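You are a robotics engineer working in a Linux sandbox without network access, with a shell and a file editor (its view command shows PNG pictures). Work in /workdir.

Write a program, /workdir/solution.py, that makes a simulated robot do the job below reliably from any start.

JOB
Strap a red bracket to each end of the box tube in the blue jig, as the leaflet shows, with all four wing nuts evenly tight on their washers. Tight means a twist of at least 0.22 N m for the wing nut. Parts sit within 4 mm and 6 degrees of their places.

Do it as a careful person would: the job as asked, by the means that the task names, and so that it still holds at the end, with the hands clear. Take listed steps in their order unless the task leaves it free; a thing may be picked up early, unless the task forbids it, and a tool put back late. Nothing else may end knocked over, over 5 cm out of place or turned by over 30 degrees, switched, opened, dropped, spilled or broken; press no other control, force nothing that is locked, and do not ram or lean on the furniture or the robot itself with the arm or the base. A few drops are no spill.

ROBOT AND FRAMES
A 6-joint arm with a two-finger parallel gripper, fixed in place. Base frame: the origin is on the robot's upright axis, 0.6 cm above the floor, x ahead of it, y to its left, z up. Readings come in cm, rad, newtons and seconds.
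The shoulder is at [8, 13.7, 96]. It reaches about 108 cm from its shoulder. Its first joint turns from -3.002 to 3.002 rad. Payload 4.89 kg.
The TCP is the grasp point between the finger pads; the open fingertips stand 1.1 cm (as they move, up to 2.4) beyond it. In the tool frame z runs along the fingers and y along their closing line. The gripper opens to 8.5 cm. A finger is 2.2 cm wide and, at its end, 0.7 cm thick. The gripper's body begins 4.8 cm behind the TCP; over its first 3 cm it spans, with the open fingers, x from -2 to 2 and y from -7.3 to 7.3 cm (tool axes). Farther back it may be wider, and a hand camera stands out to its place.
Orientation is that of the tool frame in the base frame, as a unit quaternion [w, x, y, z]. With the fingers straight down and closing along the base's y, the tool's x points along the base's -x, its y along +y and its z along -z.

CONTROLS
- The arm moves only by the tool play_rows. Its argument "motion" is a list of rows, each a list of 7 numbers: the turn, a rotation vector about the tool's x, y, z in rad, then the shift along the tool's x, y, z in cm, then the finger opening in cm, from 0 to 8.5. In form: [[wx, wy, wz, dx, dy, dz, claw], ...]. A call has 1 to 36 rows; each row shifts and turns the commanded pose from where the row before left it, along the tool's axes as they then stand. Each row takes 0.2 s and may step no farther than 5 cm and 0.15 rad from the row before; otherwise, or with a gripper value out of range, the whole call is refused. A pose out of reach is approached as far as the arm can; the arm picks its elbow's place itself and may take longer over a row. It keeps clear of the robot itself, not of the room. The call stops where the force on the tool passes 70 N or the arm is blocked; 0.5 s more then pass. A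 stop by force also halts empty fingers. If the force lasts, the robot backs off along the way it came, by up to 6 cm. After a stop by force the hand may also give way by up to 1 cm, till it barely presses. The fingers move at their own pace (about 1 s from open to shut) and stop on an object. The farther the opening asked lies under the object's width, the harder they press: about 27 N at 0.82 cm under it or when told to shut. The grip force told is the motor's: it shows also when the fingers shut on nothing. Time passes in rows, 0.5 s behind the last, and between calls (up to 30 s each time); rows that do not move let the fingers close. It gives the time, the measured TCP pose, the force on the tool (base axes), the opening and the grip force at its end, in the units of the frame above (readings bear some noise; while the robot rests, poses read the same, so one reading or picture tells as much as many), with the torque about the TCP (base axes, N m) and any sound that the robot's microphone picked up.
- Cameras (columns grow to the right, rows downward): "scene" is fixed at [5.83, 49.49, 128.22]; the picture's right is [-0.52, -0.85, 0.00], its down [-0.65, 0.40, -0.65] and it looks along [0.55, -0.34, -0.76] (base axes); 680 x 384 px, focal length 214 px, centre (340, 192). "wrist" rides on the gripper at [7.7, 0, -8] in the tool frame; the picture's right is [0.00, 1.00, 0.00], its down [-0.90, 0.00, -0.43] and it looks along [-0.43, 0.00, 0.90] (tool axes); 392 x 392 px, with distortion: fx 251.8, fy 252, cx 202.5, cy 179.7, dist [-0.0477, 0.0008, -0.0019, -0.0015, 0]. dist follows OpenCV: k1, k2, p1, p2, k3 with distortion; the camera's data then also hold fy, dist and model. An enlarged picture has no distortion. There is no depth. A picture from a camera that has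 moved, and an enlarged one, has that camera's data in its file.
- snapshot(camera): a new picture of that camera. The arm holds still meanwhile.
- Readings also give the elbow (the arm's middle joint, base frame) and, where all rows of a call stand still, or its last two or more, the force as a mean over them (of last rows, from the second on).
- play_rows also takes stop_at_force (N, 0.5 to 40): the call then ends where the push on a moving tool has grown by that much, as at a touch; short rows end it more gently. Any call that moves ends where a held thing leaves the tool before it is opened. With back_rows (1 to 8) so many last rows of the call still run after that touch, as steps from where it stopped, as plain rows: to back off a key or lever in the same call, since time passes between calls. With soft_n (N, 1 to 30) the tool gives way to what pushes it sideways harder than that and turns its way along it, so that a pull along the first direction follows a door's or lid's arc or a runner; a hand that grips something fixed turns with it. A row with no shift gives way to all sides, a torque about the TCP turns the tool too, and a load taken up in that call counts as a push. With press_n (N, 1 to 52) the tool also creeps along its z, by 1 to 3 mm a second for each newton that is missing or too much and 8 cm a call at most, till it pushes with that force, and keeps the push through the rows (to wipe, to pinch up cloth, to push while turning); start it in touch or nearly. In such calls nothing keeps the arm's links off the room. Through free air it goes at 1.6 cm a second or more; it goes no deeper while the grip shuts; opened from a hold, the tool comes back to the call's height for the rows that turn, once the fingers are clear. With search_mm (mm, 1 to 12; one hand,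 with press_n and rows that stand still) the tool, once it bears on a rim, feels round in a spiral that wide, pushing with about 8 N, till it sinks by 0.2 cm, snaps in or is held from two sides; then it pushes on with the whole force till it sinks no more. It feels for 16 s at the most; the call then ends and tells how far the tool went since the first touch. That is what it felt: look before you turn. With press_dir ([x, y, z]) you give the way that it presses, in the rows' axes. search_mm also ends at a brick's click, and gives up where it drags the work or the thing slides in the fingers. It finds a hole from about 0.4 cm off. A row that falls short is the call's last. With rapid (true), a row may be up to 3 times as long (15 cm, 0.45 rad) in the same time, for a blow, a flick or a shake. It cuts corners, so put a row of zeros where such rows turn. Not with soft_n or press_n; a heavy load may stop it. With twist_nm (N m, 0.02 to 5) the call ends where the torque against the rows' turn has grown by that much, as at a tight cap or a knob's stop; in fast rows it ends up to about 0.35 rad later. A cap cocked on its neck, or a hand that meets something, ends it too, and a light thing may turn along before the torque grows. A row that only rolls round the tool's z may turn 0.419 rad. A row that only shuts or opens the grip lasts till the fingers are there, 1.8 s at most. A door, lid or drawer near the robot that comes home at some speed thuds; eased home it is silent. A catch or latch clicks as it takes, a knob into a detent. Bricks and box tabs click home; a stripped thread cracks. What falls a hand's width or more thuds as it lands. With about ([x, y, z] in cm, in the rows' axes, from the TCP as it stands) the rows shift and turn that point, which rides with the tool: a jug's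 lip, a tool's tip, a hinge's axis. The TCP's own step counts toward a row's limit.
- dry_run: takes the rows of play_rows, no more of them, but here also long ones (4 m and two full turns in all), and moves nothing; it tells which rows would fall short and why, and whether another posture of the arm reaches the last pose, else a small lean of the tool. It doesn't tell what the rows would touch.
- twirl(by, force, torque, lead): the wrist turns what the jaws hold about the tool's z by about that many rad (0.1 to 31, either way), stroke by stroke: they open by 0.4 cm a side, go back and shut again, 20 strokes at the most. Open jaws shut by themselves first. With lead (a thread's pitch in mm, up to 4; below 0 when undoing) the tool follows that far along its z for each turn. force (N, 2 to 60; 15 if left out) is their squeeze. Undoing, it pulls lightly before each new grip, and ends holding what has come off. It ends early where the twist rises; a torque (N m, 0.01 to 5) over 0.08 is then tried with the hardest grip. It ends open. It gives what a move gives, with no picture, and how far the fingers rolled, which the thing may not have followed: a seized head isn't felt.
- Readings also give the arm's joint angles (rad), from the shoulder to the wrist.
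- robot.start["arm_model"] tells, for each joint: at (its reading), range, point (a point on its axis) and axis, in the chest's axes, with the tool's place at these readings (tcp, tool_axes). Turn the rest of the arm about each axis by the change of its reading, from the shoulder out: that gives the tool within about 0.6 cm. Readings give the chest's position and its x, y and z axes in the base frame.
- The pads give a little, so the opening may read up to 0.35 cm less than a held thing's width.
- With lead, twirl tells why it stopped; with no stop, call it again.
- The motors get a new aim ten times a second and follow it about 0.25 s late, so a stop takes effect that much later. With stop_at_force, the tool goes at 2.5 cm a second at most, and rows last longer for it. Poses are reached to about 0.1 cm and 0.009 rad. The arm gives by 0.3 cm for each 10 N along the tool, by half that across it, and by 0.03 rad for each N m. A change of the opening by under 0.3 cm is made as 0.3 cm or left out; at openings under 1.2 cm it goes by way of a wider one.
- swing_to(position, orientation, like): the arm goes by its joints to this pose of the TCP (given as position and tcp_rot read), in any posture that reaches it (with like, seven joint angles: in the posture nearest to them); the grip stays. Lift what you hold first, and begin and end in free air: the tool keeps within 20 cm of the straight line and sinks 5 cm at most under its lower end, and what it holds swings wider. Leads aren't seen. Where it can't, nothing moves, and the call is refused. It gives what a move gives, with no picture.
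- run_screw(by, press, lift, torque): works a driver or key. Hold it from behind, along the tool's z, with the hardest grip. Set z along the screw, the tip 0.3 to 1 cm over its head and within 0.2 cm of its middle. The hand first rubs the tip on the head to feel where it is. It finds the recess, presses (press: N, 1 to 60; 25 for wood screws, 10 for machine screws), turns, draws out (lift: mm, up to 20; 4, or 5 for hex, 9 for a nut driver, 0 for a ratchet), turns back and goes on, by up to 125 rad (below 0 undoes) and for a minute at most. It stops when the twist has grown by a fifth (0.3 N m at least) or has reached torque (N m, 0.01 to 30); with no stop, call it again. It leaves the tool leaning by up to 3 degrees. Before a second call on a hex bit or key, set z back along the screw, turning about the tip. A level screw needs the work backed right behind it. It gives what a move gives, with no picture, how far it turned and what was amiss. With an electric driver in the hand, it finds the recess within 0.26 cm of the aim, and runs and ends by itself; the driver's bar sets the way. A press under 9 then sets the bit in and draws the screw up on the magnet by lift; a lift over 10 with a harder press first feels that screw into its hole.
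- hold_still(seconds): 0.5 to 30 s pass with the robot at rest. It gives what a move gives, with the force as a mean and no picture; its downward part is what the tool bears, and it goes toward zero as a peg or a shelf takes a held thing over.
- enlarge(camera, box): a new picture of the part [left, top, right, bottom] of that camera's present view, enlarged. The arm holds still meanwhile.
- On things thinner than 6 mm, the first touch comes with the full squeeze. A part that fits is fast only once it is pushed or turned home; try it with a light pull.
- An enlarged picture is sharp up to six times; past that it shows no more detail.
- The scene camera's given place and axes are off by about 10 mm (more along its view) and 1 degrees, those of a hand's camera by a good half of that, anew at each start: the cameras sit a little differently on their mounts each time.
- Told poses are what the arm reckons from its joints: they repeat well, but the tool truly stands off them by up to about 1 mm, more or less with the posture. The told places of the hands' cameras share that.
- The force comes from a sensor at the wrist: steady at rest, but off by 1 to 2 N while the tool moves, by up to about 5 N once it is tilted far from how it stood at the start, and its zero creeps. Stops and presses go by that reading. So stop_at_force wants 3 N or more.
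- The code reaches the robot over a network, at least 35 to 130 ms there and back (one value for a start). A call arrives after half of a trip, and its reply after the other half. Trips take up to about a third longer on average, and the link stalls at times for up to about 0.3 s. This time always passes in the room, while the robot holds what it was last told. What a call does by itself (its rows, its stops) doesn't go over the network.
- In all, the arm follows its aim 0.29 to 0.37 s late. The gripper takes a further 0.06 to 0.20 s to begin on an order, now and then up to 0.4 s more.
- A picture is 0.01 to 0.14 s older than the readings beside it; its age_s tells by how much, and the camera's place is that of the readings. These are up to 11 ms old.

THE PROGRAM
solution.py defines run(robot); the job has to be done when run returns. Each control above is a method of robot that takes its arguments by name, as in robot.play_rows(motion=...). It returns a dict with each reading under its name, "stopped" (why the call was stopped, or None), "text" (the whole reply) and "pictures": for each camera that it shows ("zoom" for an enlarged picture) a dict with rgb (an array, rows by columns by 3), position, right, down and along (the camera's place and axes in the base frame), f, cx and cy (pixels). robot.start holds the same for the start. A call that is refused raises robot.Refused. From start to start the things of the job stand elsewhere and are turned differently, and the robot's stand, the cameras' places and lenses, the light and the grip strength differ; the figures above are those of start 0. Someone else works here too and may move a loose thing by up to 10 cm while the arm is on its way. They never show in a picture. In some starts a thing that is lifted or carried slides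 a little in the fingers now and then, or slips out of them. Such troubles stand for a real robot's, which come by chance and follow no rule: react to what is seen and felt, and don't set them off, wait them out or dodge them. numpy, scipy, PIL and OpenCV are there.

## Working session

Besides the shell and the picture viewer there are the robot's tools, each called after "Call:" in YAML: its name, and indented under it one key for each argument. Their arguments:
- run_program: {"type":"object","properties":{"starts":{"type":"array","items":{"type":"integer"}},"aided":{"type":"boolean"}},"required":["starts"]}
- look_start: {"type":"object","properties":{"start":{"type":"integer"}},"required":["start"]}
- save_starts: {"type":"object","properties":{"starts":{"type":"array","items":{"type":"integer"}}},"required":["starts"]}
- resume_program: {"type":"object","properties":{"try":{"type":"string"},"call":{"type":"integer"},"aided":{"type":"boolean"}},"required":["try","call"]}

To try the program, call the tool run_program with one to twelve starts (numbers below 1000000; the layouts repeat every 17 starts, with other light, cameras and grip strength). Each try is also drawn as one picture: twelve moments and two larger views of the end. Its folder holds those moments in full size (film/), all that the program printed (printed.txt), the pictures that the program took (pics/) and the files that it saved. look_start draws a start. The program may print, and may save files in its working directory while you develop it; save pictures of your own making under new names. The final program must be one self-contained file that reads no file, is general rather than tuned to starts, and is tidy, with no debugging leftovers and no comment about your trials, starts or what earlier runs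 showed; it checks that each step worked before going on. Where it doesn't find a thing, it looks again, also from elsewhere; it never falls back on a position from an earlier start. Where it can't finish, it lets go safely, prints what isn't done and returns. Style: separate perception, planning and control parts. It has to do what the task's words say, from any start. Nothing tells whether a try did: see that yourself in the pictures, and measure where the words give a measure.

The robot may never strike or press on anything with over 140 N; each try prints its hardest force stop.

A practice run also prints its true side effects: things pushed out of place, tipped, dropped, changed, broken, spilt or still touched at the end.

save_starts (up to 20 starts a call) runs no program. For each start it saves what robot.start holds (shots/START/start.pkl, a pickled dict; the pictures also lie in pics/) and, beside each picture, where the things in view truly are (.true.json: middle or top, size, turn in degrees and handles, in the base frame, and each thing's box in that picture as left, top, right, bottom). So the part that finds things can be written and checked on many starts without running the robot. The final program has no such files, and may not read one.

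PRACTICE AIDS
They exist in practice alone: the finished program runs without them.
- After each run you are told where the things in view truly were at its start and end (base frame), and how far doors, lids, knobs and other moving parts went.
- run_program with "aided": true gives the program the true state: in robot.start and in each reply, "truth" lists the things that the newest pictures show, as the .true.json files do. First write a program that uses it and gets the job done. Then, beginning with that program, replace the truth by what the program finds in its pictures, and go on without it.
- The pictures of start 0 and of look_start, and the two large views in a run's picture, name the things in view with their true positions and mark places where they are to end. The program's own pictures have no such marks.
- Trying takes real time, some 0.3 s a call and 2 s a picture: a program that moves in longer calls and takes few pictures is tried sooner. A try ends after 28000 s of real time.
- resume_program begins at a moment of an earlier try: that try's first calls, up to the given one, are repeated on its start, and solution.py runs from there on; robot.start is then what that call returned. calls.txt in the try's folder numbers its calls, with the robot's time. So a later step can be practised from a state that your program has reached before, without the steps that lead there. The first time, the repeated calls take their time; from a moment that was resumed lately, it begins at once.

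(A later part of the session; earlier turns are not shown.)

```bash
cd /workdir && ls src dev && wc -l src/*.py && cat mk.sh final.sh
```

```text
dev:
brief.py
devhooks.py
falls.py
full.py
lib.py
log3.pkl
m_cal.py
m_jig.py
m_parts.py
mkstate.py
mont.py
nutlost.py
nutstat.py
p.py
resume.py
show.py
showlog.py
state.py
t_a.py
t_far.py
t_hand.py
t_leaf.py
t_nuts.py
t_plan.py
t_reach.py
t_scan.py
t_scene.py
t_stuck.py
t_wash.py
t_weak.py
tight.py
tile.py
truthw.py
x1.py
x10.py
x11.py
x12.py
x13.py
x2.py
x3.py
x4.py
x5.py
x6.py
x7.py
x8.py
x9.py
xbase.py

src:
a_geom.py
b_shape.py
c_parts.py
d_fit.py
e1_detect.py
e2_jig.py
e3_search.py
f_kin.py
g1_route.py
g2_grasp.py
g3_seats.py
h_arm.py
i1_scout.py
i2_handle.py
i3_wrench.py
j_job.py
    96 src/a_geom.py
   163 src/b_shape.py
   354 src/c_parts.py
   186 src/d_fit.py
    99 src/e1_detect.py
    61 src/e2_jig.py
   159 src/e3_search.py
   108 src/f_kin.py
    85 src/g1_route.py
   272 src/g2_grasp.py
    62 src/g3_seats.py
   129 src/h_arm.py
   194 src/i1_scout.py
   240 src/i2_handle.py
   134 src/i3_wrench.py
   225 src/j_job.py
  2567 total
cat /workdir/src/*.py /workdir/dev/devhooks.py /workdir/dev/truthw.py "$@" > /workdir/solution.py; python -c "import ast;ast.parse(open('/workdir/solution.py').read())"
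cat /workdir/src/*.py | grep -v '# DEV$' > /workdir/solution.py; python -c "import ast;ast.parse(open('/workdir/solution.py').read())"; grep -c DEV /workdir/solution.py
```

```bash
cd /workdir && cat src/c_parts.py
```

```text
# ======================================================================
# The things of the job
# ======================================================================

PLATE = 0.8             # thickness of the jig's plate; the jig's frame lies on its top, y away from the robot
POCKET_X = 9.3          # the straps' places along the jig
BOLT_X = 4.1            # the bolts' places along a strap, and the holes' along a bracket
BAR = 0.25              # thickness of a strap's bar
BOLT_TOP = 7.35
THREAD_TOP = 7.25       # where a nut rests on the bolt's chamfer
TUBE_HEIGHT = 6.0
SHEET = 0.3             # thickness of a bracket
BRACKET_TOP = BAR + TUBE_HEIGHT + SHEET
WASHER_HEIGHT = 0.2
WASHER_FLATS = 2.205    # a washer's rim has eight flats, which can be felt but not seen; its width across them
HUB = 1.69              # width of a wing nut's hub
LEAD = 0.125 / (2 * math.pi)    # how far a nut goes along its bolt for each radian
SLAB = 1.2              # thickness of the boards that hold the washers and the brackets
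PEGS = [(x, y) for x in (-3, 3) for y in (2.5, 7.5)]
PEG_SHOULDER = 2.2
BATTENS = (-3.55, 3.95)
BATTEN_TOP = 5.4


def jig_shape():
    def stop(face, back, span, height, order):
        profile = ((face, 0), (back, 0), (back, height), ((face + back) / 2, height), (face, height - 0.4))
        return np.array([[a, b, z] for b in span for a, z in profile])[:, order]

    across, along = [0, 1, 2], [1, 0, 2]
    return Shape([block((-13.48, 13.48), (-6.79, 6.79), (-PLATE, 0)),
                  *mirrored(stop(POCKET_X + 0.77, POCKET_X + 1.37, (3.2, 5.2), 1.135, across), "xy"),
                  *mirrored(stop(POCKET_X - 0.77, POCKET_X - 1.37, (3.2, 5.2), 1.135, across), "xy"),
                  *mirrored(stop(4.87, 5.47, (POCKET_X - 0.77, POCKET_X + 0.77), 1.135, along), "xy"),
                  *mirrored(stop(2.06, 2.66, (3.8, 6.2), 2.435, along), "xy"),
                  *mirrored(stop(11.06, 11.66, (-1.5, 1.5), 1.635, across), "x"),
                  *mirrored(lathe([(0.63, 0), (0.63, 0.45), (0.55, 0.54)], (4.5, 5.2), 6, math.pi / 2), "xy")], 0.5)


def strap_shape():
    """Its frame is under the middle of the bar, with z along the bolts."""
    bolt = lathe([(0.385, 0.75), (0.385, BOLT_TOP - 0.07), (0.31, BOLT_TOP)], (BOLT_X, 0), 20)
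    head = lathe([(0.7, BAR), (0.7, 0.75)], (BOLT_X, 0), 6)
    return Shape([block((-4.7, 4.7), (-0.6, 0.6), (0, BAR)), *mirrored(head, "x"), *mirrored(bolt, "x")], 0.22)


def tube_shape():
    corner = [(11, 1.7 + 0.3 * math.cos(a), TUBE_HEIGHT / 2 - 0.3 + 0.3 * math.sin(a)) for a in np.radians([0, 30, 60, 90])]
    return Shape([np.concatenate(mirrored(np.array(corner), "xyz"))], 0.4)


def bracket_shape():
    """Its frame is on top, midway between the bolt holes; the hanging flange is at +y."""
    holes = [(middle, normal, 0.475) for s in (1, -1) for middle, normal in (
        ((s * BOLT_X, 0, 0), EZ), ((s * BOLT_X, 0, -SHEET), -EZ),
        ((s * 6.13, 2.15, -2.15), EY), ((s * 6.13, 2.15 - SHEET, -2.15), -EY))]
    return Shape([block((-7.8, 7.8), (-1.65, 2.15), (-SHEET, 0)),
                  block((-7.8, 7.8), (2.15 - SHEET, 2.15), (-3.8, -SHEET))], 0.22, holes)


def washer_shape():
    half = WASHER_HEIGHT / 2
    return Shape([lathe([(r, s * z) for r, z in ((1.2, half - 0.04), (1.16, half)) for s in (1, -1)], sides=40)], 0.15,
                 [((0, 0, s * (half - 0.02)), s * EZ, 0.435) for s in (1, -1)])


def nut_shape():
    """Its frame is under the hub, with the wings along x."""
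    outline = [(0.75, 0.2), (1.3, 0.39), (1.9, 1.21), (1.85, 1.8), (1.62, 2.03), (1.14, 1.97), (0.72, 0.97)]
    wing = np.array([[x, y, z] for x, z in outline for y in (-0.16, 0.16)])
    return Shape([lathe([(HUB / 2, 0), (HUB / 2, 0.98)]), *mirrored(wing, "x")], 0.13,
                 [((0, 0, 0), -EZ, 0.5), ((0, 0, 0.98), EZ, 0.5)])


def peg_board_shape():
    slab = block((-6, 6), (-10.5, 10.5), (0, SLAB))
    pegs = [lathe([(r, SLAB), (r, top)], at) for at in PEGS for r, top in ((0.7, PEG_SHOULDER), (0.3, 2.6))]
    return Shape([slab], 0.4, boxes=Boxes.around([slab, *pegs]))


def batten_board_shape():
    slab = block((-6.5, 6.5), (-8.5, 8.5), (0, SLAB))
    battens = [block((x - 1.2, x + 1.2), (-7, 7), (SLAB, BATTEN_TOP)) for x in BATTENS]
    return Shape([slab], 0.4, boxes=Boxes.around([slab, *battens]))


def leaflet_shape():
    """A leaning sheet on a stand; its frame is on the bench, under the middle of its lower edge."""
    lean, sheet = pose(rot(EX * rad(-15)), 0.55 * EZ), block((-21, 21), (0, 0.2), (0, 30))
    return Shape([apply(lean, sheet)], 0.6, boxes=Boxes.join([
        Boxes.around([sheet]).grown(0.5).at(lean), Boxes.around([block((-21.5, 21.5), (3, 12.5), (0, 12))])]))


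JIG = jig_shape()
ASSEMBLY = Boxes.around(mirrored(block((POCKET_X - 1.65, POCKET_X + 2.15), (-7.8, 7.8), (0, BRACKET_TOP)), "x"))

# What is fixed together with the jig, in its frame: the bench, its two walls, the rack of bars and the next workplace.
BENCH = np.array([[-58.0, -20.0], [34.0, 34.0]])
FIXTURES = Boxes.around([
    block((-58, 150), (-20, 34), (-6, -PLATE)),
    block((-70, -57.5), (-90, 34), (-PLATE, 150)), block((-58, 150), (33.5, 45), (-PLATE, 150)),
    block((34, 43), (-12.6, 17.9), (-PLATE, 0.7)),
    block((37, 40), (-11.5, 5), (0, 3.8)), block((37.5, 39.5), (-11, 4.5), (0, 19.4)),
    block((36, 41), (6, 17.5), (0, 3.8)), block((36.4, 40.6), (6.5, 17), (0, 17.7)),
    block((45, 150), (-12, 34), (0, 7)), block((54, 150), (18, 34), (0, 30))])


@dataclass
class Pinch:
    """A place for the fingers on a part."""
    middle: tuple
    line: np.ndarray                # the closing line
    width: float
    places: list                    # where on the pads the middle may be
    cost: float = 0.0
    firm: bool = True               # whether it is exact enough for fitting the part
    second: np.ndarray = None       # from the middle to another contact that the pads must cover
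    approach: np.ndarray = None     # the only way that the fingers may point
    sag: float = 0.0                # how far the part may swing down in a weak grip


class Kind:
    """A sort of thing: its shape, the turns that leave it looking the same, and how it lies and is pinched.

    cell is the grain (cm) of a search for it, and sure the score of a fit that can be trusted.
    rests are (rotation, cost of using it as a halt on the way, or None).
    perch is the height above the bench at which it is kept on its board, if any.
    tint is its colour against the bench's, as mean and spread of brightness, redness and yellowness.
    lookalikes are the changes of its pose that are easily overlooked.
    """

    def __init__(self, name, shape, cell, sure, twins=(), rests=((np.eye(3), 0),), pinches=(),
                 perch=None, tint=None, lookalikes=()):
        self.name, self.shape, self.cell, self.sure = name, shape, cell, sure
        self.rests, self.pinches, self.perch, self.tint, self.lookalikes = rests, pinches, perch, tint, lookalikes
        self.twins = [pose(rot(turn)) for turn in ((0, 0, 0), *twins)]
        self.round, self.small = len(twins) > 8, shape.radius < 3

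    def lying(self, rests=None):
        """Its rests, or the given ones, at all headings that look different, as finely as a search needs them."""
        rests = [R for R, _ in self.rests] if rests is None else rests
        count, rotations = int(math.pi * self.shape.radius / self.cell), []
        for k, R in enumerate(rests):
            alike = [sum(R[2] @ twin[:3, :3] @ other[2] > 0.999 for twin in self.twins) for other in rests[:k + 1]]
            if not any(alike[:-1]):
                turns = np.linspace(0, 2 * math.pi / alike[-1], max(1, count // alike[-1]), endpoint=False)
                rotations += [rot(EZ * turn) @ R for turn in turns]
        return rotations

    def tumbled(self):
        """Rotations with any side up, for a thing that leans on something."""
        ups = [heading(2.4 * k) * math.sqrt(1 - z * z) + z * EZ for k, z in enumerate(np.linspace(-0.99, 0.99, 110))]
        turns = np.array(self.twins)[:, :3, :3]
        return self.lying([frame_zx(up, EX).T for up in ups if np.argmax(turns @ up @ (0.3, 0.5, 0.8)) == 0])

    def level(self, R):
        """The rest that is nearest to a rotation, at the same heading."""
        rests = [rest for rest, _ in self.rests] + [np.eye(3)]
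        up = max((R @ (rest[2] @ twin[:3, :3]) for rest in rests for twin in self.twins), key=lambda v: v[2])
        return rot(unit(np.cross(up, EZ)) * angle_between(up, EZ)) @ R

    def tipped_up(self, T, shares):
        """Poses on the way from T to upright on the same spot, so low that what sags is still borne by the floor."""
        up, floor = T[:3, 2], apply(T, self.shape.corners)[:, 2].min()
        poses = [turned(T, unit(np.cross(up, EZ)) * angle_between(up, EZ) * share) for share in shares]
        return [shifted(P, EZ * (floor + 0.12 - apply(P, self.shape.corners)[:, 2].min())) for P in poses]

    def toppled(self, R):
        """A rotation like R in which to let go of such a thing; what is round is not left standing on its rim."""
        return rot(math.copysign(0.5 * self.round, R[2, 2]) * np.cross(R[:, 2], EZ)) @ R

    def miss(self, A, B):
        """Distance and angle between two poses of such a thing."""
        shift = norm(apply(A, self.shape.middle) - apply(B, self.shape.middle))
        if self.round:
            return shift, abs(wrap(angle_between(A[:3, 2], B[:3, 2]), math.pi))
        return shift, min(gap(A @ twin, B)[1] for twin in self.twins)


def pad_places(*places):
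    """Places on a pad as (sideways, depth behind the fingertip), with their mirror images."""
    return sorted({(side * x, depth) for x, depth in places for side in (1, -1)})


def skew_pinches(skew, width, stagger, cost):
    """Pinches across the tips of a nut's wings but askew, for when one tip is on the floor."""
    return [Pinch(1.35 * EZ - apart / 2, heading(turn), width, ON_WING, cost, False, apart)
            for turn in (skew, -skew) for apart in np.outer((stagger, -stagger), heading(turn + math.pi / 2))]


def low_pinches(middle, line, width, down, height, leans, cost):
    """Pinches just above the floor. They use the corners of the pads, since level fingertips run over so low a rim."""
    return [Pinch(middle, line, width, pad_places((0.9, (height + 0.035 - 0.2 * math.sin(lean)) / math.cos(lean))), cost,
                  approach=rot(side * lean * line) @ down) for lean in leans for side in (1, -1)]


def bracket_lookalikes():
    """The changes of a bracket's pose that leave its outline, or one of its two flanges, where it was."""
    flanges = [pose(None, (0, 0.25, -SHEET / 2)), pose(rot(EX * math.pi / 2), (0, 2.15 - SHEET / 2, -1.9))]
    changes = [a @ pose(rot(math.pi * axis)) @ inv(b) for a in flanges for b in flanges for axis in (0 * EX, EX, EY, EZ)]
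    changes += [turned(np.eye(4), math.pi * axis, (0, 0.25, -1.9)) for axis in (EX, unit(EY - EZ))]
    return [T for k, T in enumerate(changes) if k and all(max(gap(T, other)) > 0.1 for other in changes[:k])]


HALF_TURN = EZ * math.pi
WOOD = ((0.0, 0.28, 0.17), (1.5, 0.13, 0.17))
ON_BOLT = pad_places((0, 0.4), (0, 1.0), (0.6, 0.3), (0.75, 0.3))
ON_WING = pad_places((0, 0.25), (0, 0.5), (0, 1.0), (0.6, 0.14), (0.85, 0.14), (0.7, 0.3), (0.6, 0.6))
DIAMETERS = [heading(k * math.pi / 12) for k in range(12)]

STRAP = Kind("strap", strap_shape(), 0.3, 0.38, [HALF_TURN],
             [(rot(EX * rad(92)), 0), (rot(EX * rad(-92)), 0), (np.eye(3), 1.5)],
             [Pinch((s * BOLT_X, 0, z), EX, 0.78, ON_BOLT, 0.1 * abs(z - 4)) for s in (1, -1) for z in (2.8, 4.4, 6.0)]
             + [Pinch((s * BOLT_X, 0, 6.0), EY, 0.78, [(0, 1.0)], 0.3) for s in (1, -1)]
             + [Pinch((s * BOLT_X, 0, z), EX, 0.78, ON_BOLT, 0.2 * z, False, sag=7.0) for s in (1, -1) for z in (2.6, 5.0)]
             + [Pinch((0, 0, BAR / 2), EZ, BAR, pad_places((0, 0.45), (0.6, 0.3)), firm=False)],
             tint=((-0.55, 0.1, -0.04), (0.35, 0.1, 0.15)))
TUBE = Kind("tube", tube_shape(), 0.5, 0.52, np.eye(3) * math.pi,
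            [(rot(EX * k * math.pi / 2), 0) for k in range(4)],
            [Pinch((0, 0, z), EY, 4.0, [(0, 1.5)], 0.1 * (z == 0)) for z in (-1.2, 0, 1.2)]
            + [Pinch((0, y, 0), EZ, 6.0, [(0, 1.2)], 0.3, False) for y in (-0.6, 0.6)],
            tint=((-0.8, 0.11, -0.13), (0.4, 0.1, 0.12)))
BRACKET = Kind("bracket", bracket_shape(), 0.4, 0.55, [],
               [(rot(EX * math.pi), 0), (rot(EX * -math.pi / 2), 0), (rot(EX * math.pi / 4), 2.0)]
               + [(rot(EY * side * math.pi / 2), 0.5) for side in (1, -1)],
               [Pinch((0, 0.25, -0.15), EY, 3.8, pad_places((0, 0.55), (0, 0.35), (0.6, 0.3)))]
               + [Pinch((x, 0.25, -0.15), EY, 3.8, [(0, 1.4)], 0.7 * abs(x)) for x in (3.5, 0, -3.5)]
               + [Pinch((x, y, z), line, width, pad_places((0, 0.9), (0.6, 0.4)), 0.4 * abs(x), False, sag=1.6 * abs(x))
                  for y, z, line, width in ((2, -3, EY, SHEET), (-0.85, -0.15, EZ, SHEET), (2, -1.9, EZ, 3.8))
                  for x in (0, 3.5, -3.5, 7, -7)]
               + low_pinches((0, 0.25, -1.9), unit(EY - EZ), 5.37, -unit(EY + EZ), 0.21, (0.14, 0.45, 0.75), 1.5),
               perch=BATTEN_TOP + SHEET - 3.8, tint=((-0.3, 0.7, 0.05), (1.0, 0.2, 0.4)),
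               lookalikes=bracket_lookalikes())
WASHER = Kind("washer", washer_shape(), 0.15, 0.6,
              [rotvec(rot(EZ * k * math.pi / 6) @ rot(EX * flip)) for k in range(12) for flip in (0, math.pi)][1:],
              [(np.eye(3), 0), (rot(EX * math.pi / 2), None)],
              [Pinch((0, 0, 0), line, 2.4, pad_places((0, 0.3), (0, 0.45), (0.8, 0.25))) for line in DIAMETERS[::2]]
              + [pinch for line in DIAMETERS for down in (EZ, -EZ)
                 for pinch in low_pinches((0, 0, 0), line, 2.4, down, WASHER_HEIGHT / 2, (0.14, 0.35, 0.55), 0.0)],
              perch=PEG_SHOULDER)
NUT = Kind("wing nut", nut_shape(), 0.2, 0.5, [HALF_TURN],
           [(np.eye(3), 0), (rot(EX * rad(123)), 0), (rot(EX * rad(-123)), 0), (rot(EX * math.pi), None)]
           + [(rot(EY * roll) @ rot(EX * side * math.pi / 2), 0.3 if roll else None)
              for roll in (0.36, 0, -0.36) for side in (1, -1)],
           [Pinch((0, 0, 0.55), EY, HUB, [(0, 0.25)], approach=-EZ),
            Pinch((0, 0, 0.5), EY, HUB, pad_places((0, 0.3), (0.5, 0.3)), 0.3, False),
            Pinch((0, 0, 1.35), EX, 3.8, ON_WING, firm=False),
            Pinch((0, 0, 1.0), EZ, 2.0, pad_places((0, 0.7), (0, 0.4)), 1.0, False)]
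           + skew_pinches(0.26, 3.76, 0.76, 0.2) + skew_pinches(0.36, 3.7, 1.23, 2.4),
           lookalikes=[pose(rot(EZ * k * math.pi / 6)) for k in range(1, 6)])
PEG_BOARD = Kind("peg board", peg_board_shape(), 0.5, 0.5, [HALF_TURN], tint=WOOD)
BATTEN_BOARD = Kind("batten board", batten_board_shape(), 0.5, 0.5, [HALF_TURN], tint=WOOD)
LEAFLET = Kind("leaflet", leaflet_shape(), 0.8, 0.45)

PARTS, BOARDS = (STRAP, TUBE, BRACKET, WASHER, NUT), (BATTEN_BOARD, PEG_BOARD)
STOCK = {BRACKET: 2, TUBE: 1, PEG_BOARD: 1, BATTEN_BOARD: 1, STRAP: 2, WASHER: 4, NUT: 4}


class Thing:
    def __init__(self, kind, T):
        self.kind, self.shape, self.pose = kind, kind.shape, T
        self.exact = False      # whether it has been looked at closely, and left alone since
        self.fitted = False     # whether it has its place in the assembly
        self.misses = []        # the tool poses of grasps that came to nothing
        self.halts = []         # the poses in which it has been put down on its way
        self.shoves = []        # where it was, and which way it was to go, each time that it was pushed
        self.makeshifts = 0     # how often no planned grasp could be had on it
        self.twist = 0.0        # for a nut: the torque with which it last resisted,
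        self.proofs = 0         # and how many times in a row that was as it should be

    @property
    def middle(self):
        return apply(self.pose, self.shape.middle)

    @property
    def boxes(self):
        return self.shape.boxes.at(self.pose)


class World:
    """What is known of the workplace."""

    # Until the bench has been surveyed, parts may lie anywhere on it and the leaflet anywhere along its back.
    UNSURVEYED = Boxes.around([block((-58, 34), (-20, 34), (-PLATE, 6)), block((-40, 34), (17, 34), (0, 14)),
                               block((-40, 34), (21, 34), (0, 31))])

    def __init__(self, jig):
        self.jig, self.things, self.surveyed = jig, [], False
        self.fallen = None      # a thing that has left the fingers and has not been looked for yet

    @property
    def bench(self):
        return self.jig[2, 3] - PLATE

    def all(self, kind):
        return [thing for thing in self.things if thing.kind is kind]

    def loose(self, kind):
        return [thing for thing in self.all(kind) if not thing.fitted]

    def near(self, boxes, reach, kinds=PARTS):
        return [thing for thing in self.things if thing.kind in kinds and boxes.clearance(thing.boxes, reach) < reach]

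    def disturb(self, boxes, reach, kinds=PARTS):
        """Notes that the things near these boxes may have been moved."""
        for thing in self.near(boxes, reach, kinds):
            thing.exact = False

    def note_fall(self, thing, T):
        """Notes that a thing has fallen from this pose: it lies somewhere below, and may have struck others."""
        middle = apply(T, thing.shape.middle)
        self.fallen, thing.pose = thing, thing.shape.resting(T[:3, :3], middle, self.floor(middle, thing))
        self.disturb(thing.boxes, *((6.0, PARTS) if thing.kind.small else (10.0, PARTS + BOARDS)))

    def doubtful(self):
        """The room that may hold things whose places are not known."""
        if not self.surveyed:
            return self.UNSURVEYED.at(self.jig)
        if self.fallen is None or self.fallen.kind.small:
            return Boxes.around([])
        return Boxes.around([block((-18, 18), (-18, 18), (0, 11.5)) + (*self.fallen.middle[:2], self.bench)])

    def obstacles(self, *but):
        """All solid things as boxes; the bench comes first."""
        return Boxes.join([FIXTURES.at(self.jig), JIG.boxes.at(self.jig)]
                          + [thing.boxes for thing in self.things if thing not in but])

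    def drawn(self, *but):
        """The shapes whose edges are expected in pictures, with their poses."""
        return [(JIG, self.jig)] + [(thing.shape, thing.pose) for thing in self.things if thing not in but]

    def on_bench(self, points, border=0.0):
        local = apply(inv(self.jig), points)[..., :2]
        return ((local > BENCH[0] + border) & (local < BENCH[1] - border)).all(-1)

    def supports(self, point, *but):
        """Which of the obstacles are level, broad enough to bear a thing, and under a point."""
        boxes = self.obstacles(*but)
        upright = np.abs(boxes.axes[:, 2]) > 0.995
        local = np.einsum("ni,nij->nj", point - boxes.middle, boxes.axes)
        return upright.any(1) & (upright | ((boxes.half > 1.8) & (np.abs(local) < boxes.half))).all(1) & (boxes.tops() < point[2])

    def floor(self, point, *but):
        """The height of the bench, plate, board or part under a point."""
        return float(self.obstacles(*but).tops()[self.supports(point, *but)].max(initial=self.bench))

    def has_room(self, kind, T, *but):
        """Whether such a thing could be there without going through another."""
        solid, inner = self.obstacles(*but).grown(-0.3), [piece.mean(0) for piece in kind.shape.pieces if not kind.small]
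        twin = any(norm(thing.middle - apply(T, kind.shape.middle)) < 1 for thing in self.all(kind) if thing not in but)
        sunk = solid.distance(apply(T, [*inner, *kind.shape.points[::5]])) == 0
        return not twin and sunk.mean() < 0.15 and not sunk[:len(inner)].any()
```

```bash
cd /workdir && cat src/i2_handle.py
```

```text
class Handler:
    """Picks things up and puts them down."""

    def __init__(self, pilot, eye):
        self.pilot, self.eye, self.arm, self.world = pilot, eye, pilot.arm, pilot.world
        self.last = None        # the thing taken last
        self.origin = None      # the tool's pose as it took that thing
        self.width = 0.0        # the fingers' opening on that thing

    def _opening_for(self, tool, width, thing):
        """How far the fingers may open around a thing without meeting anything else."""
        others = self.world.obstacles(thing)[1:]
        least = min(0.2, finger_boxes(width + Grasps.PLAY).at(tool).clearance(others) - 0.01)
        return next(min(8.5, width + play) for play in (1.8, 1.4, 1.0, 0.75, Grasps.PLAY)
                    if finger_boxes(width + play).at(tool).clearance(others) > least)

    def _standoff(self, tool, opening):
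        """A pose from which the open hand can go straight to the tool pose."""
        space = Space(self.arm.kin, self.world.obstacles(), opening)
        return shifted(tool, 5 * space.way_out(tool, -tool[:3, 2], unit(EZ - tool[:3, 1] * tool[2, 1])))

    def pick(self, thing, hop, exactly):
        """Takes a thing and lifts it. With exactly, it has to sit in the fingers as planned."""
        arm, tool = self.arm, thing.pose @ hop.grasp
        opening = self._opening_for(tool, hop.width, thing)
        thing.misses.append(tool)
        if not self.pilot.travel(self._standoff(tool, opening)):
            arm.grip(opening)
            if not self.pilot.travel(self._standoff(tool, opening)):
                raise Setback(f"no clear way to the {thing.kind.name}")
        self.world.disturb(thing.boxes, 0.6)
        if len(thing.misses) == 1 and not self._still_there(thing):
            raise Setback(f"the {thing.kind.name} has been moved")
        arm.grip(opening)
        low = finger_boxes(hop.width).at(tool).lowest() - self.world.floor(thing.middle, thing) < 0.2
        self.world.disturb(thing.boxes, 0.6, BOARDS if low else ())
        tool = self._reach_round(thing, tool, low)
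        self._squeeze(thing, hop.width, low, hop.rough or (thing.kind is NUT and not exactly))
        DEV("gripped", arm.opening, "of", hop.width, arm.squeeze, "F", arm.force, "off", (inv(tool) @ arm.pose)[:3, 3])  # DEV
        if gap(arm.pose, tool)[0] > 0.7 or not self._has_got(thing, hop.width, low, exactly):
            arm.grip(opening)
            raise Setback(f"the fingers did not get the {thing.kind.name}")
        off = (inv(tool) @ arm.pose)[:3, 3] * (1, 0, 1)
        self.pilot.held, self.pilot.hold = thing, shifted(inv(hop.grasp), -off)
        self.last, self.origin, self.width = thing, arm.pose, arm.opening
        if (hop.tips and self._tip_up(thing)) or self._lift(hop.sag):
            raise Setback(f"the {thing.kind.name} is caught on something")
        self.check_hold(exactly)

    def _has_got(self, thing, width, low, exactly):
        """Whether the opening tells of a sound grip. A washer that is taken off the floor stays in only by two flats."""
        opening = self.arm.opening
        if thing.kind is WASHER and low and width > 2 and len(thing.misses) < 9:
            return abs(opening - WASHER_FLATS) < 0.028
        return opening > self.arm.claw + 0.12 and (not exactly or -0.2 - 0.15 * thing.kind.round < opening - width < 0.14)

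    def _lift(self, sag):
        """Lifts the held thing, aslant if something hangs over the hand. Tells if something got in the way."""
        arm = self.arm
        way = self.pilot.space().way_out(arm.aim, EZ, -arm.aim[:3, 2])
        return arm.feel(shifted(arm.aim, 1.4 * way), 25, 0.0) or bool(arm.line(shifted(arm.aim, (2.6 + sag) * way), 1.5))

    def _squeeze(self, thing, width, low, gently):
        """Shuts the fingers on a thing; step by step, and no harder than needed, where it could spring out."""
        arm, start, steps = self.arm, self.arm.pose, np.arange(width + 0.22, -0.32, -0.32)
        if gently:
            for asked in steps:
                arm.grip(asked)
                held = arm.squeeze > 14 and arm.opening > asked + (0.2 if thing.kind.small else 0.6)
                if held or gap(arm.pose, start)[0] > 0.8:
                    return
        elif thing.kind is WASHER or (low and width > 2):
            for asked in steps[:4]:
                arm.grip(asked)
        if thing.kind is not WASHER:
            arm.grip(0)

    def _tip_up(self, thing):
        """Turns the held thing upright where it lies. Tells if something got in the way."""
        arm, hold = self.arm, self.pilot.hold
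        poses = thing.kind.tipped_up(arm.pose @ hold, eased(16))
        stopped = arm.play([T @ inv(hold) for T in poses], stop_at_force=25)
        self.origin = arm.pose
        return bool(stopped)

    def _still_there(self, thing):
        picture, screens = self.eye.frame(apply(thing.pose, thing.shape.corners)), self.world.obstacles(thing)[1:]
        T, score = fit(thing.shape, thing.pose, [picture], NEAR, FLAT, screens)
        DEV_fit("last look", thing, T, score, [picture], self.world)  # DEV
        hidden = picture.edges(thing.shape, thing.pose, screens)[1].sum() < 20
        across = norm(np.cross(apply(T, thing.shape.middle) - thing.middle, unit(thing.middle - picture.eye)))
        return hidden or (score > (0.9 if thing.kind.small else 0.72) * thing.kind.sure and across < 0.26)

    def _reach_round(self, thing, tool, low):
        """Brings the open fingers round a thing; if it lies low, they feel for the floor. Gives the pose taken.

        On a washer they have to scrape along the floor.
        """
        arm = self.arm
        if low:
            height = finger_boxes(arm.claw).at(tool).lowest() - self.world.floor(thing.middle, thing)
            touched = arm.feel(shifted(tool, 0.3 * EZ), slow=0.1) or arm.feel(shifted(tool, -(height + 0.3) * EZ), 3.0, 1.0)
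            short = (arm.pose[2, 3] - tool[2, 3] + height) * touched
            DEV("touch floor", touched, short, "height", height)  # DEV
            if short < 0.2 or short < height + 0.1:
                tool = shifted(tool, short * (short < 0.2) * EZ)
                arm.line(shifted(tool, -0.08 * (thing.kind is WASHER) * EZ))
                return tool
        elif not arm.feel(tool) or gap(arm.pose, tool)[0] < 0.15:
            return tool
        raise Setback(f"the fingers met something on their way round the {thing.kind.name}")

    def shove(self, thing, tool, stroke, shift):
        """Pushes a thing along with the shut fingertips."""
        arm = self.arm
        thing.shoves.append((thing.middle, unit(shift)))
        arm.grip(0)
        if not self.pilot.travel(shifted(tool, 4 * EZ)):
            raise Setback(f"no clear way to the {thing.kind.name}")
        self.world.disturb(thing.boxes, 1.5, PARTS + BOARDS)
        if arm.feel(tool) and gap(arm.pose, tool)[0] > 0.15:
            raise Setback(f"the fingers met something on their way behind the {thing.kind.name}")
        arm.feel(shifted(tool, stroke), 12.0, 0.0)
        thing.pose = shifted(thing.pose, shift * min(1.0, gap(arm.pose, tool)[0] / norm(stroke)))
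        arm.line(shifted(arm.aim, -0.4 * unit(stroke)))
        arm.line(shifted(arm.aim, 5 * EZ), 1.5)

    def holding(self):
        return self.arm.opening > max(self.arm.claw + 0.12, 0.3 * self.width)

    def check_hold(self, exactly):
        """Makes sure that the thing is still held. With exactly, looks how it sits: it may have slid or swung."""
        thing, arm = self.pilot.held, self.arm
        if not self.holding():
            raise Setback(f"the {thing.kind.name} slipped out of the fingers")
        if exactly:
            picture = self.eye.frame(apply(arm.pose @ self.pilot.hold, thing.shape.corners), 0.9)
            pinch = picture.tool @ pose(None, EZ * (fingertip(arm.opening) - 0.4))
            thing.pose = picture.tool @ self.pilot.hold
            T, score = fit_in_hand(thing, picture, pinch)
            DEV_fit("in hand", thing, T, score, [picture], self.world, pinch)  # DEV
            DEV("weight", arm.force[2], arm.squeeze)  # DEV
            if score < 0.9 * thing.kind.sure:
                raise Setback(f"the {thing.kind.name} does not sit in the fingers as it should")
            thing.pose, self.pilot.hold = T, inv(picture.tool) @ T

    def bring(self, target, height, exactly):
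        """Carries the held thing to that height over a target pose."""
        arm, pilot, over = self.arm, self.pilot, shifted(target, height * EZ)
        tool = over @ inv(pilot.hold)
        if not any(pilot.travel(shifted(tool, above * EZ)) for above in (0, 2, 4)):
            raise Setback(f"no clear way for the {pilot.held.kind.name}")
        for _ in range(3):
            self.check_hold(exactly)
            tool = over @ inv(pilot.hold)
            if Space(arm.kin, self.world.obstacles(pilot.held), arm.opening).clearance(tool) < 0.1:
                raise Setback(f"the {pilot.held.kind.name} has swung too far in the fingers")
            shift, turn = gap(arm.aim, tool)
            if exactly or shift > 0.5:
                arm.settle(tool)
            if shift < 0.5 and turn < 0.06:
                break

    def offers(self, play):
        """Offsets with which to offer a part to its seat; its place is least sure across the closing line."""
        along = unit(self.arm.pose[:3, 1] * (1, 1, 0))
        steps = ((0, 0), (1, 0), (-1, 0), (0, 0.9), (0, -0.9), (2, 0), (-2, 0), (3, 0), (-3, 0))
        return [play * (a * np.cross(along, EZ) + b * along) for a, b in steps]

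    def lower(self, target, force, beyond, slow):
        """Lowers the held thing until it bears on something; gives its height over the target then."""
        self.arm.feel(shifted(target, -beyond * EZ) @ inv(self.pilot.hold), force, slow)
        height = (self.arm.pose @ self.pilot.hold)[2, 3] - target[2, 3]
        DEV("height", height, "lateral", ((self.arm.pose @ self.pilot.hold)[:3, 3] - target[:3, 3]) @ self.world.jig[:3, :2], "F", self.arm.force, self.arm.torque, self.arm.opening)  # DEV
        if not self.holding():
            raise Setback(f"the {self.pilot.held.kind.name} was pushed out of the fingers")
        return height

    def lay(self, hop):
        """Puts the held thing down in the open."""
        self.bring(hop.target, 2.5 + hop.sag, False)
        self.arm.feel(shifted(self.arm.aim, -(4 + hop.sag) * EZ), 4.0, 2.3)
        self.pilot.held.misses.clear()
        self.pilot.held.halts.append(hop.target)
        self.release()

    def insert(self, target, seat):
        """Lowers the held thing into its seat and lets go."""
        self.bring(target, seat.entry, True)
        height = None
        for offset in self.offers(seat.play):
            if height is not None:
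                height = max(height, 0.6) + 0.5
                self.arm.line(shifted(target, offset + height * EZ) @ inv(self.pilot.hold))
                self.check_hold(True)
                self.arm.settle(shifted(target, offset + height * EZ) @ inv(self.pilot.hold))
            beyond = 0.0 if seat.drop else 0.4 + Arm.GIVE * seat.push
            height = self.lower(shifted(target, offset), seat.push, beyond, seat.entry)
            if (height < 0.22 and self._is_level(target)) if seat.drop else height < 0.4:
                return self.release()
        raise Setback(f"the {seat.name} would not go into its place")

    def _is_level(self, target):
        """Whether the held thing has come down evenly; one that has met a bolt's tip swings in the fingers."""
        self.check_hold(True)
        thing = self.pilot.held
        corners = apply(thing.pose, thing.shape.corners)
        return corners[:, 2].max() - apply(target, thing.shape.corners)[:, 2].max() < 0.28 + 0.04 * thing.shape.radius

    def release(self):
        """Lets go and draws the hand back."""
        thing, arm = self.pilot.held, self.arm
        thing.pose, self.pilot.held = arm.pose @ self.pilot.hold, None
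        self.world.disturb(thing.boxes, 0.4)
        arm.grip(self._opening_for(arm.pose, arm.opening + 0.1, thing))
        self.withdraw()

    def withdraw(self):
        self.arm.line(self._standoff(self.arm.pose, self.arm.opening), 1.5)

    def recover(self):
        """After a setback: puts back what the hand holds, notes what it has lost, and gets it clear."""
        arm, pilot, thing = self.arm, self.pilot, self.pilot.held
        arm.rest(1.0)
        arm.aim = arm.pose
        self.world.disturb(hand_boxes(arm.opening).at(arm.pose), 1.5)
        if thing is not None and self.holding():
            if gap(arm.pose, self.origin)[0] > 2:
                arm.line(shifted(arm.aim, 2 * EZ), 1.0)
                pilot.travel(shifted(self.origin, 3 * EZ))
            arm.feel(shifted(arm.aim, EZ * (self.world.bench - arm.aim[2, 3])), 5.0, 50)
            self.release()
        elif thing is not None:
            pilot.held = None
            self.world.note_fall(thing, arm.pose @ pilot.hold)
        for _ in range(3):
            if pilot.space().clearance(arm.aim) < 1:
                self.withdraw()
```

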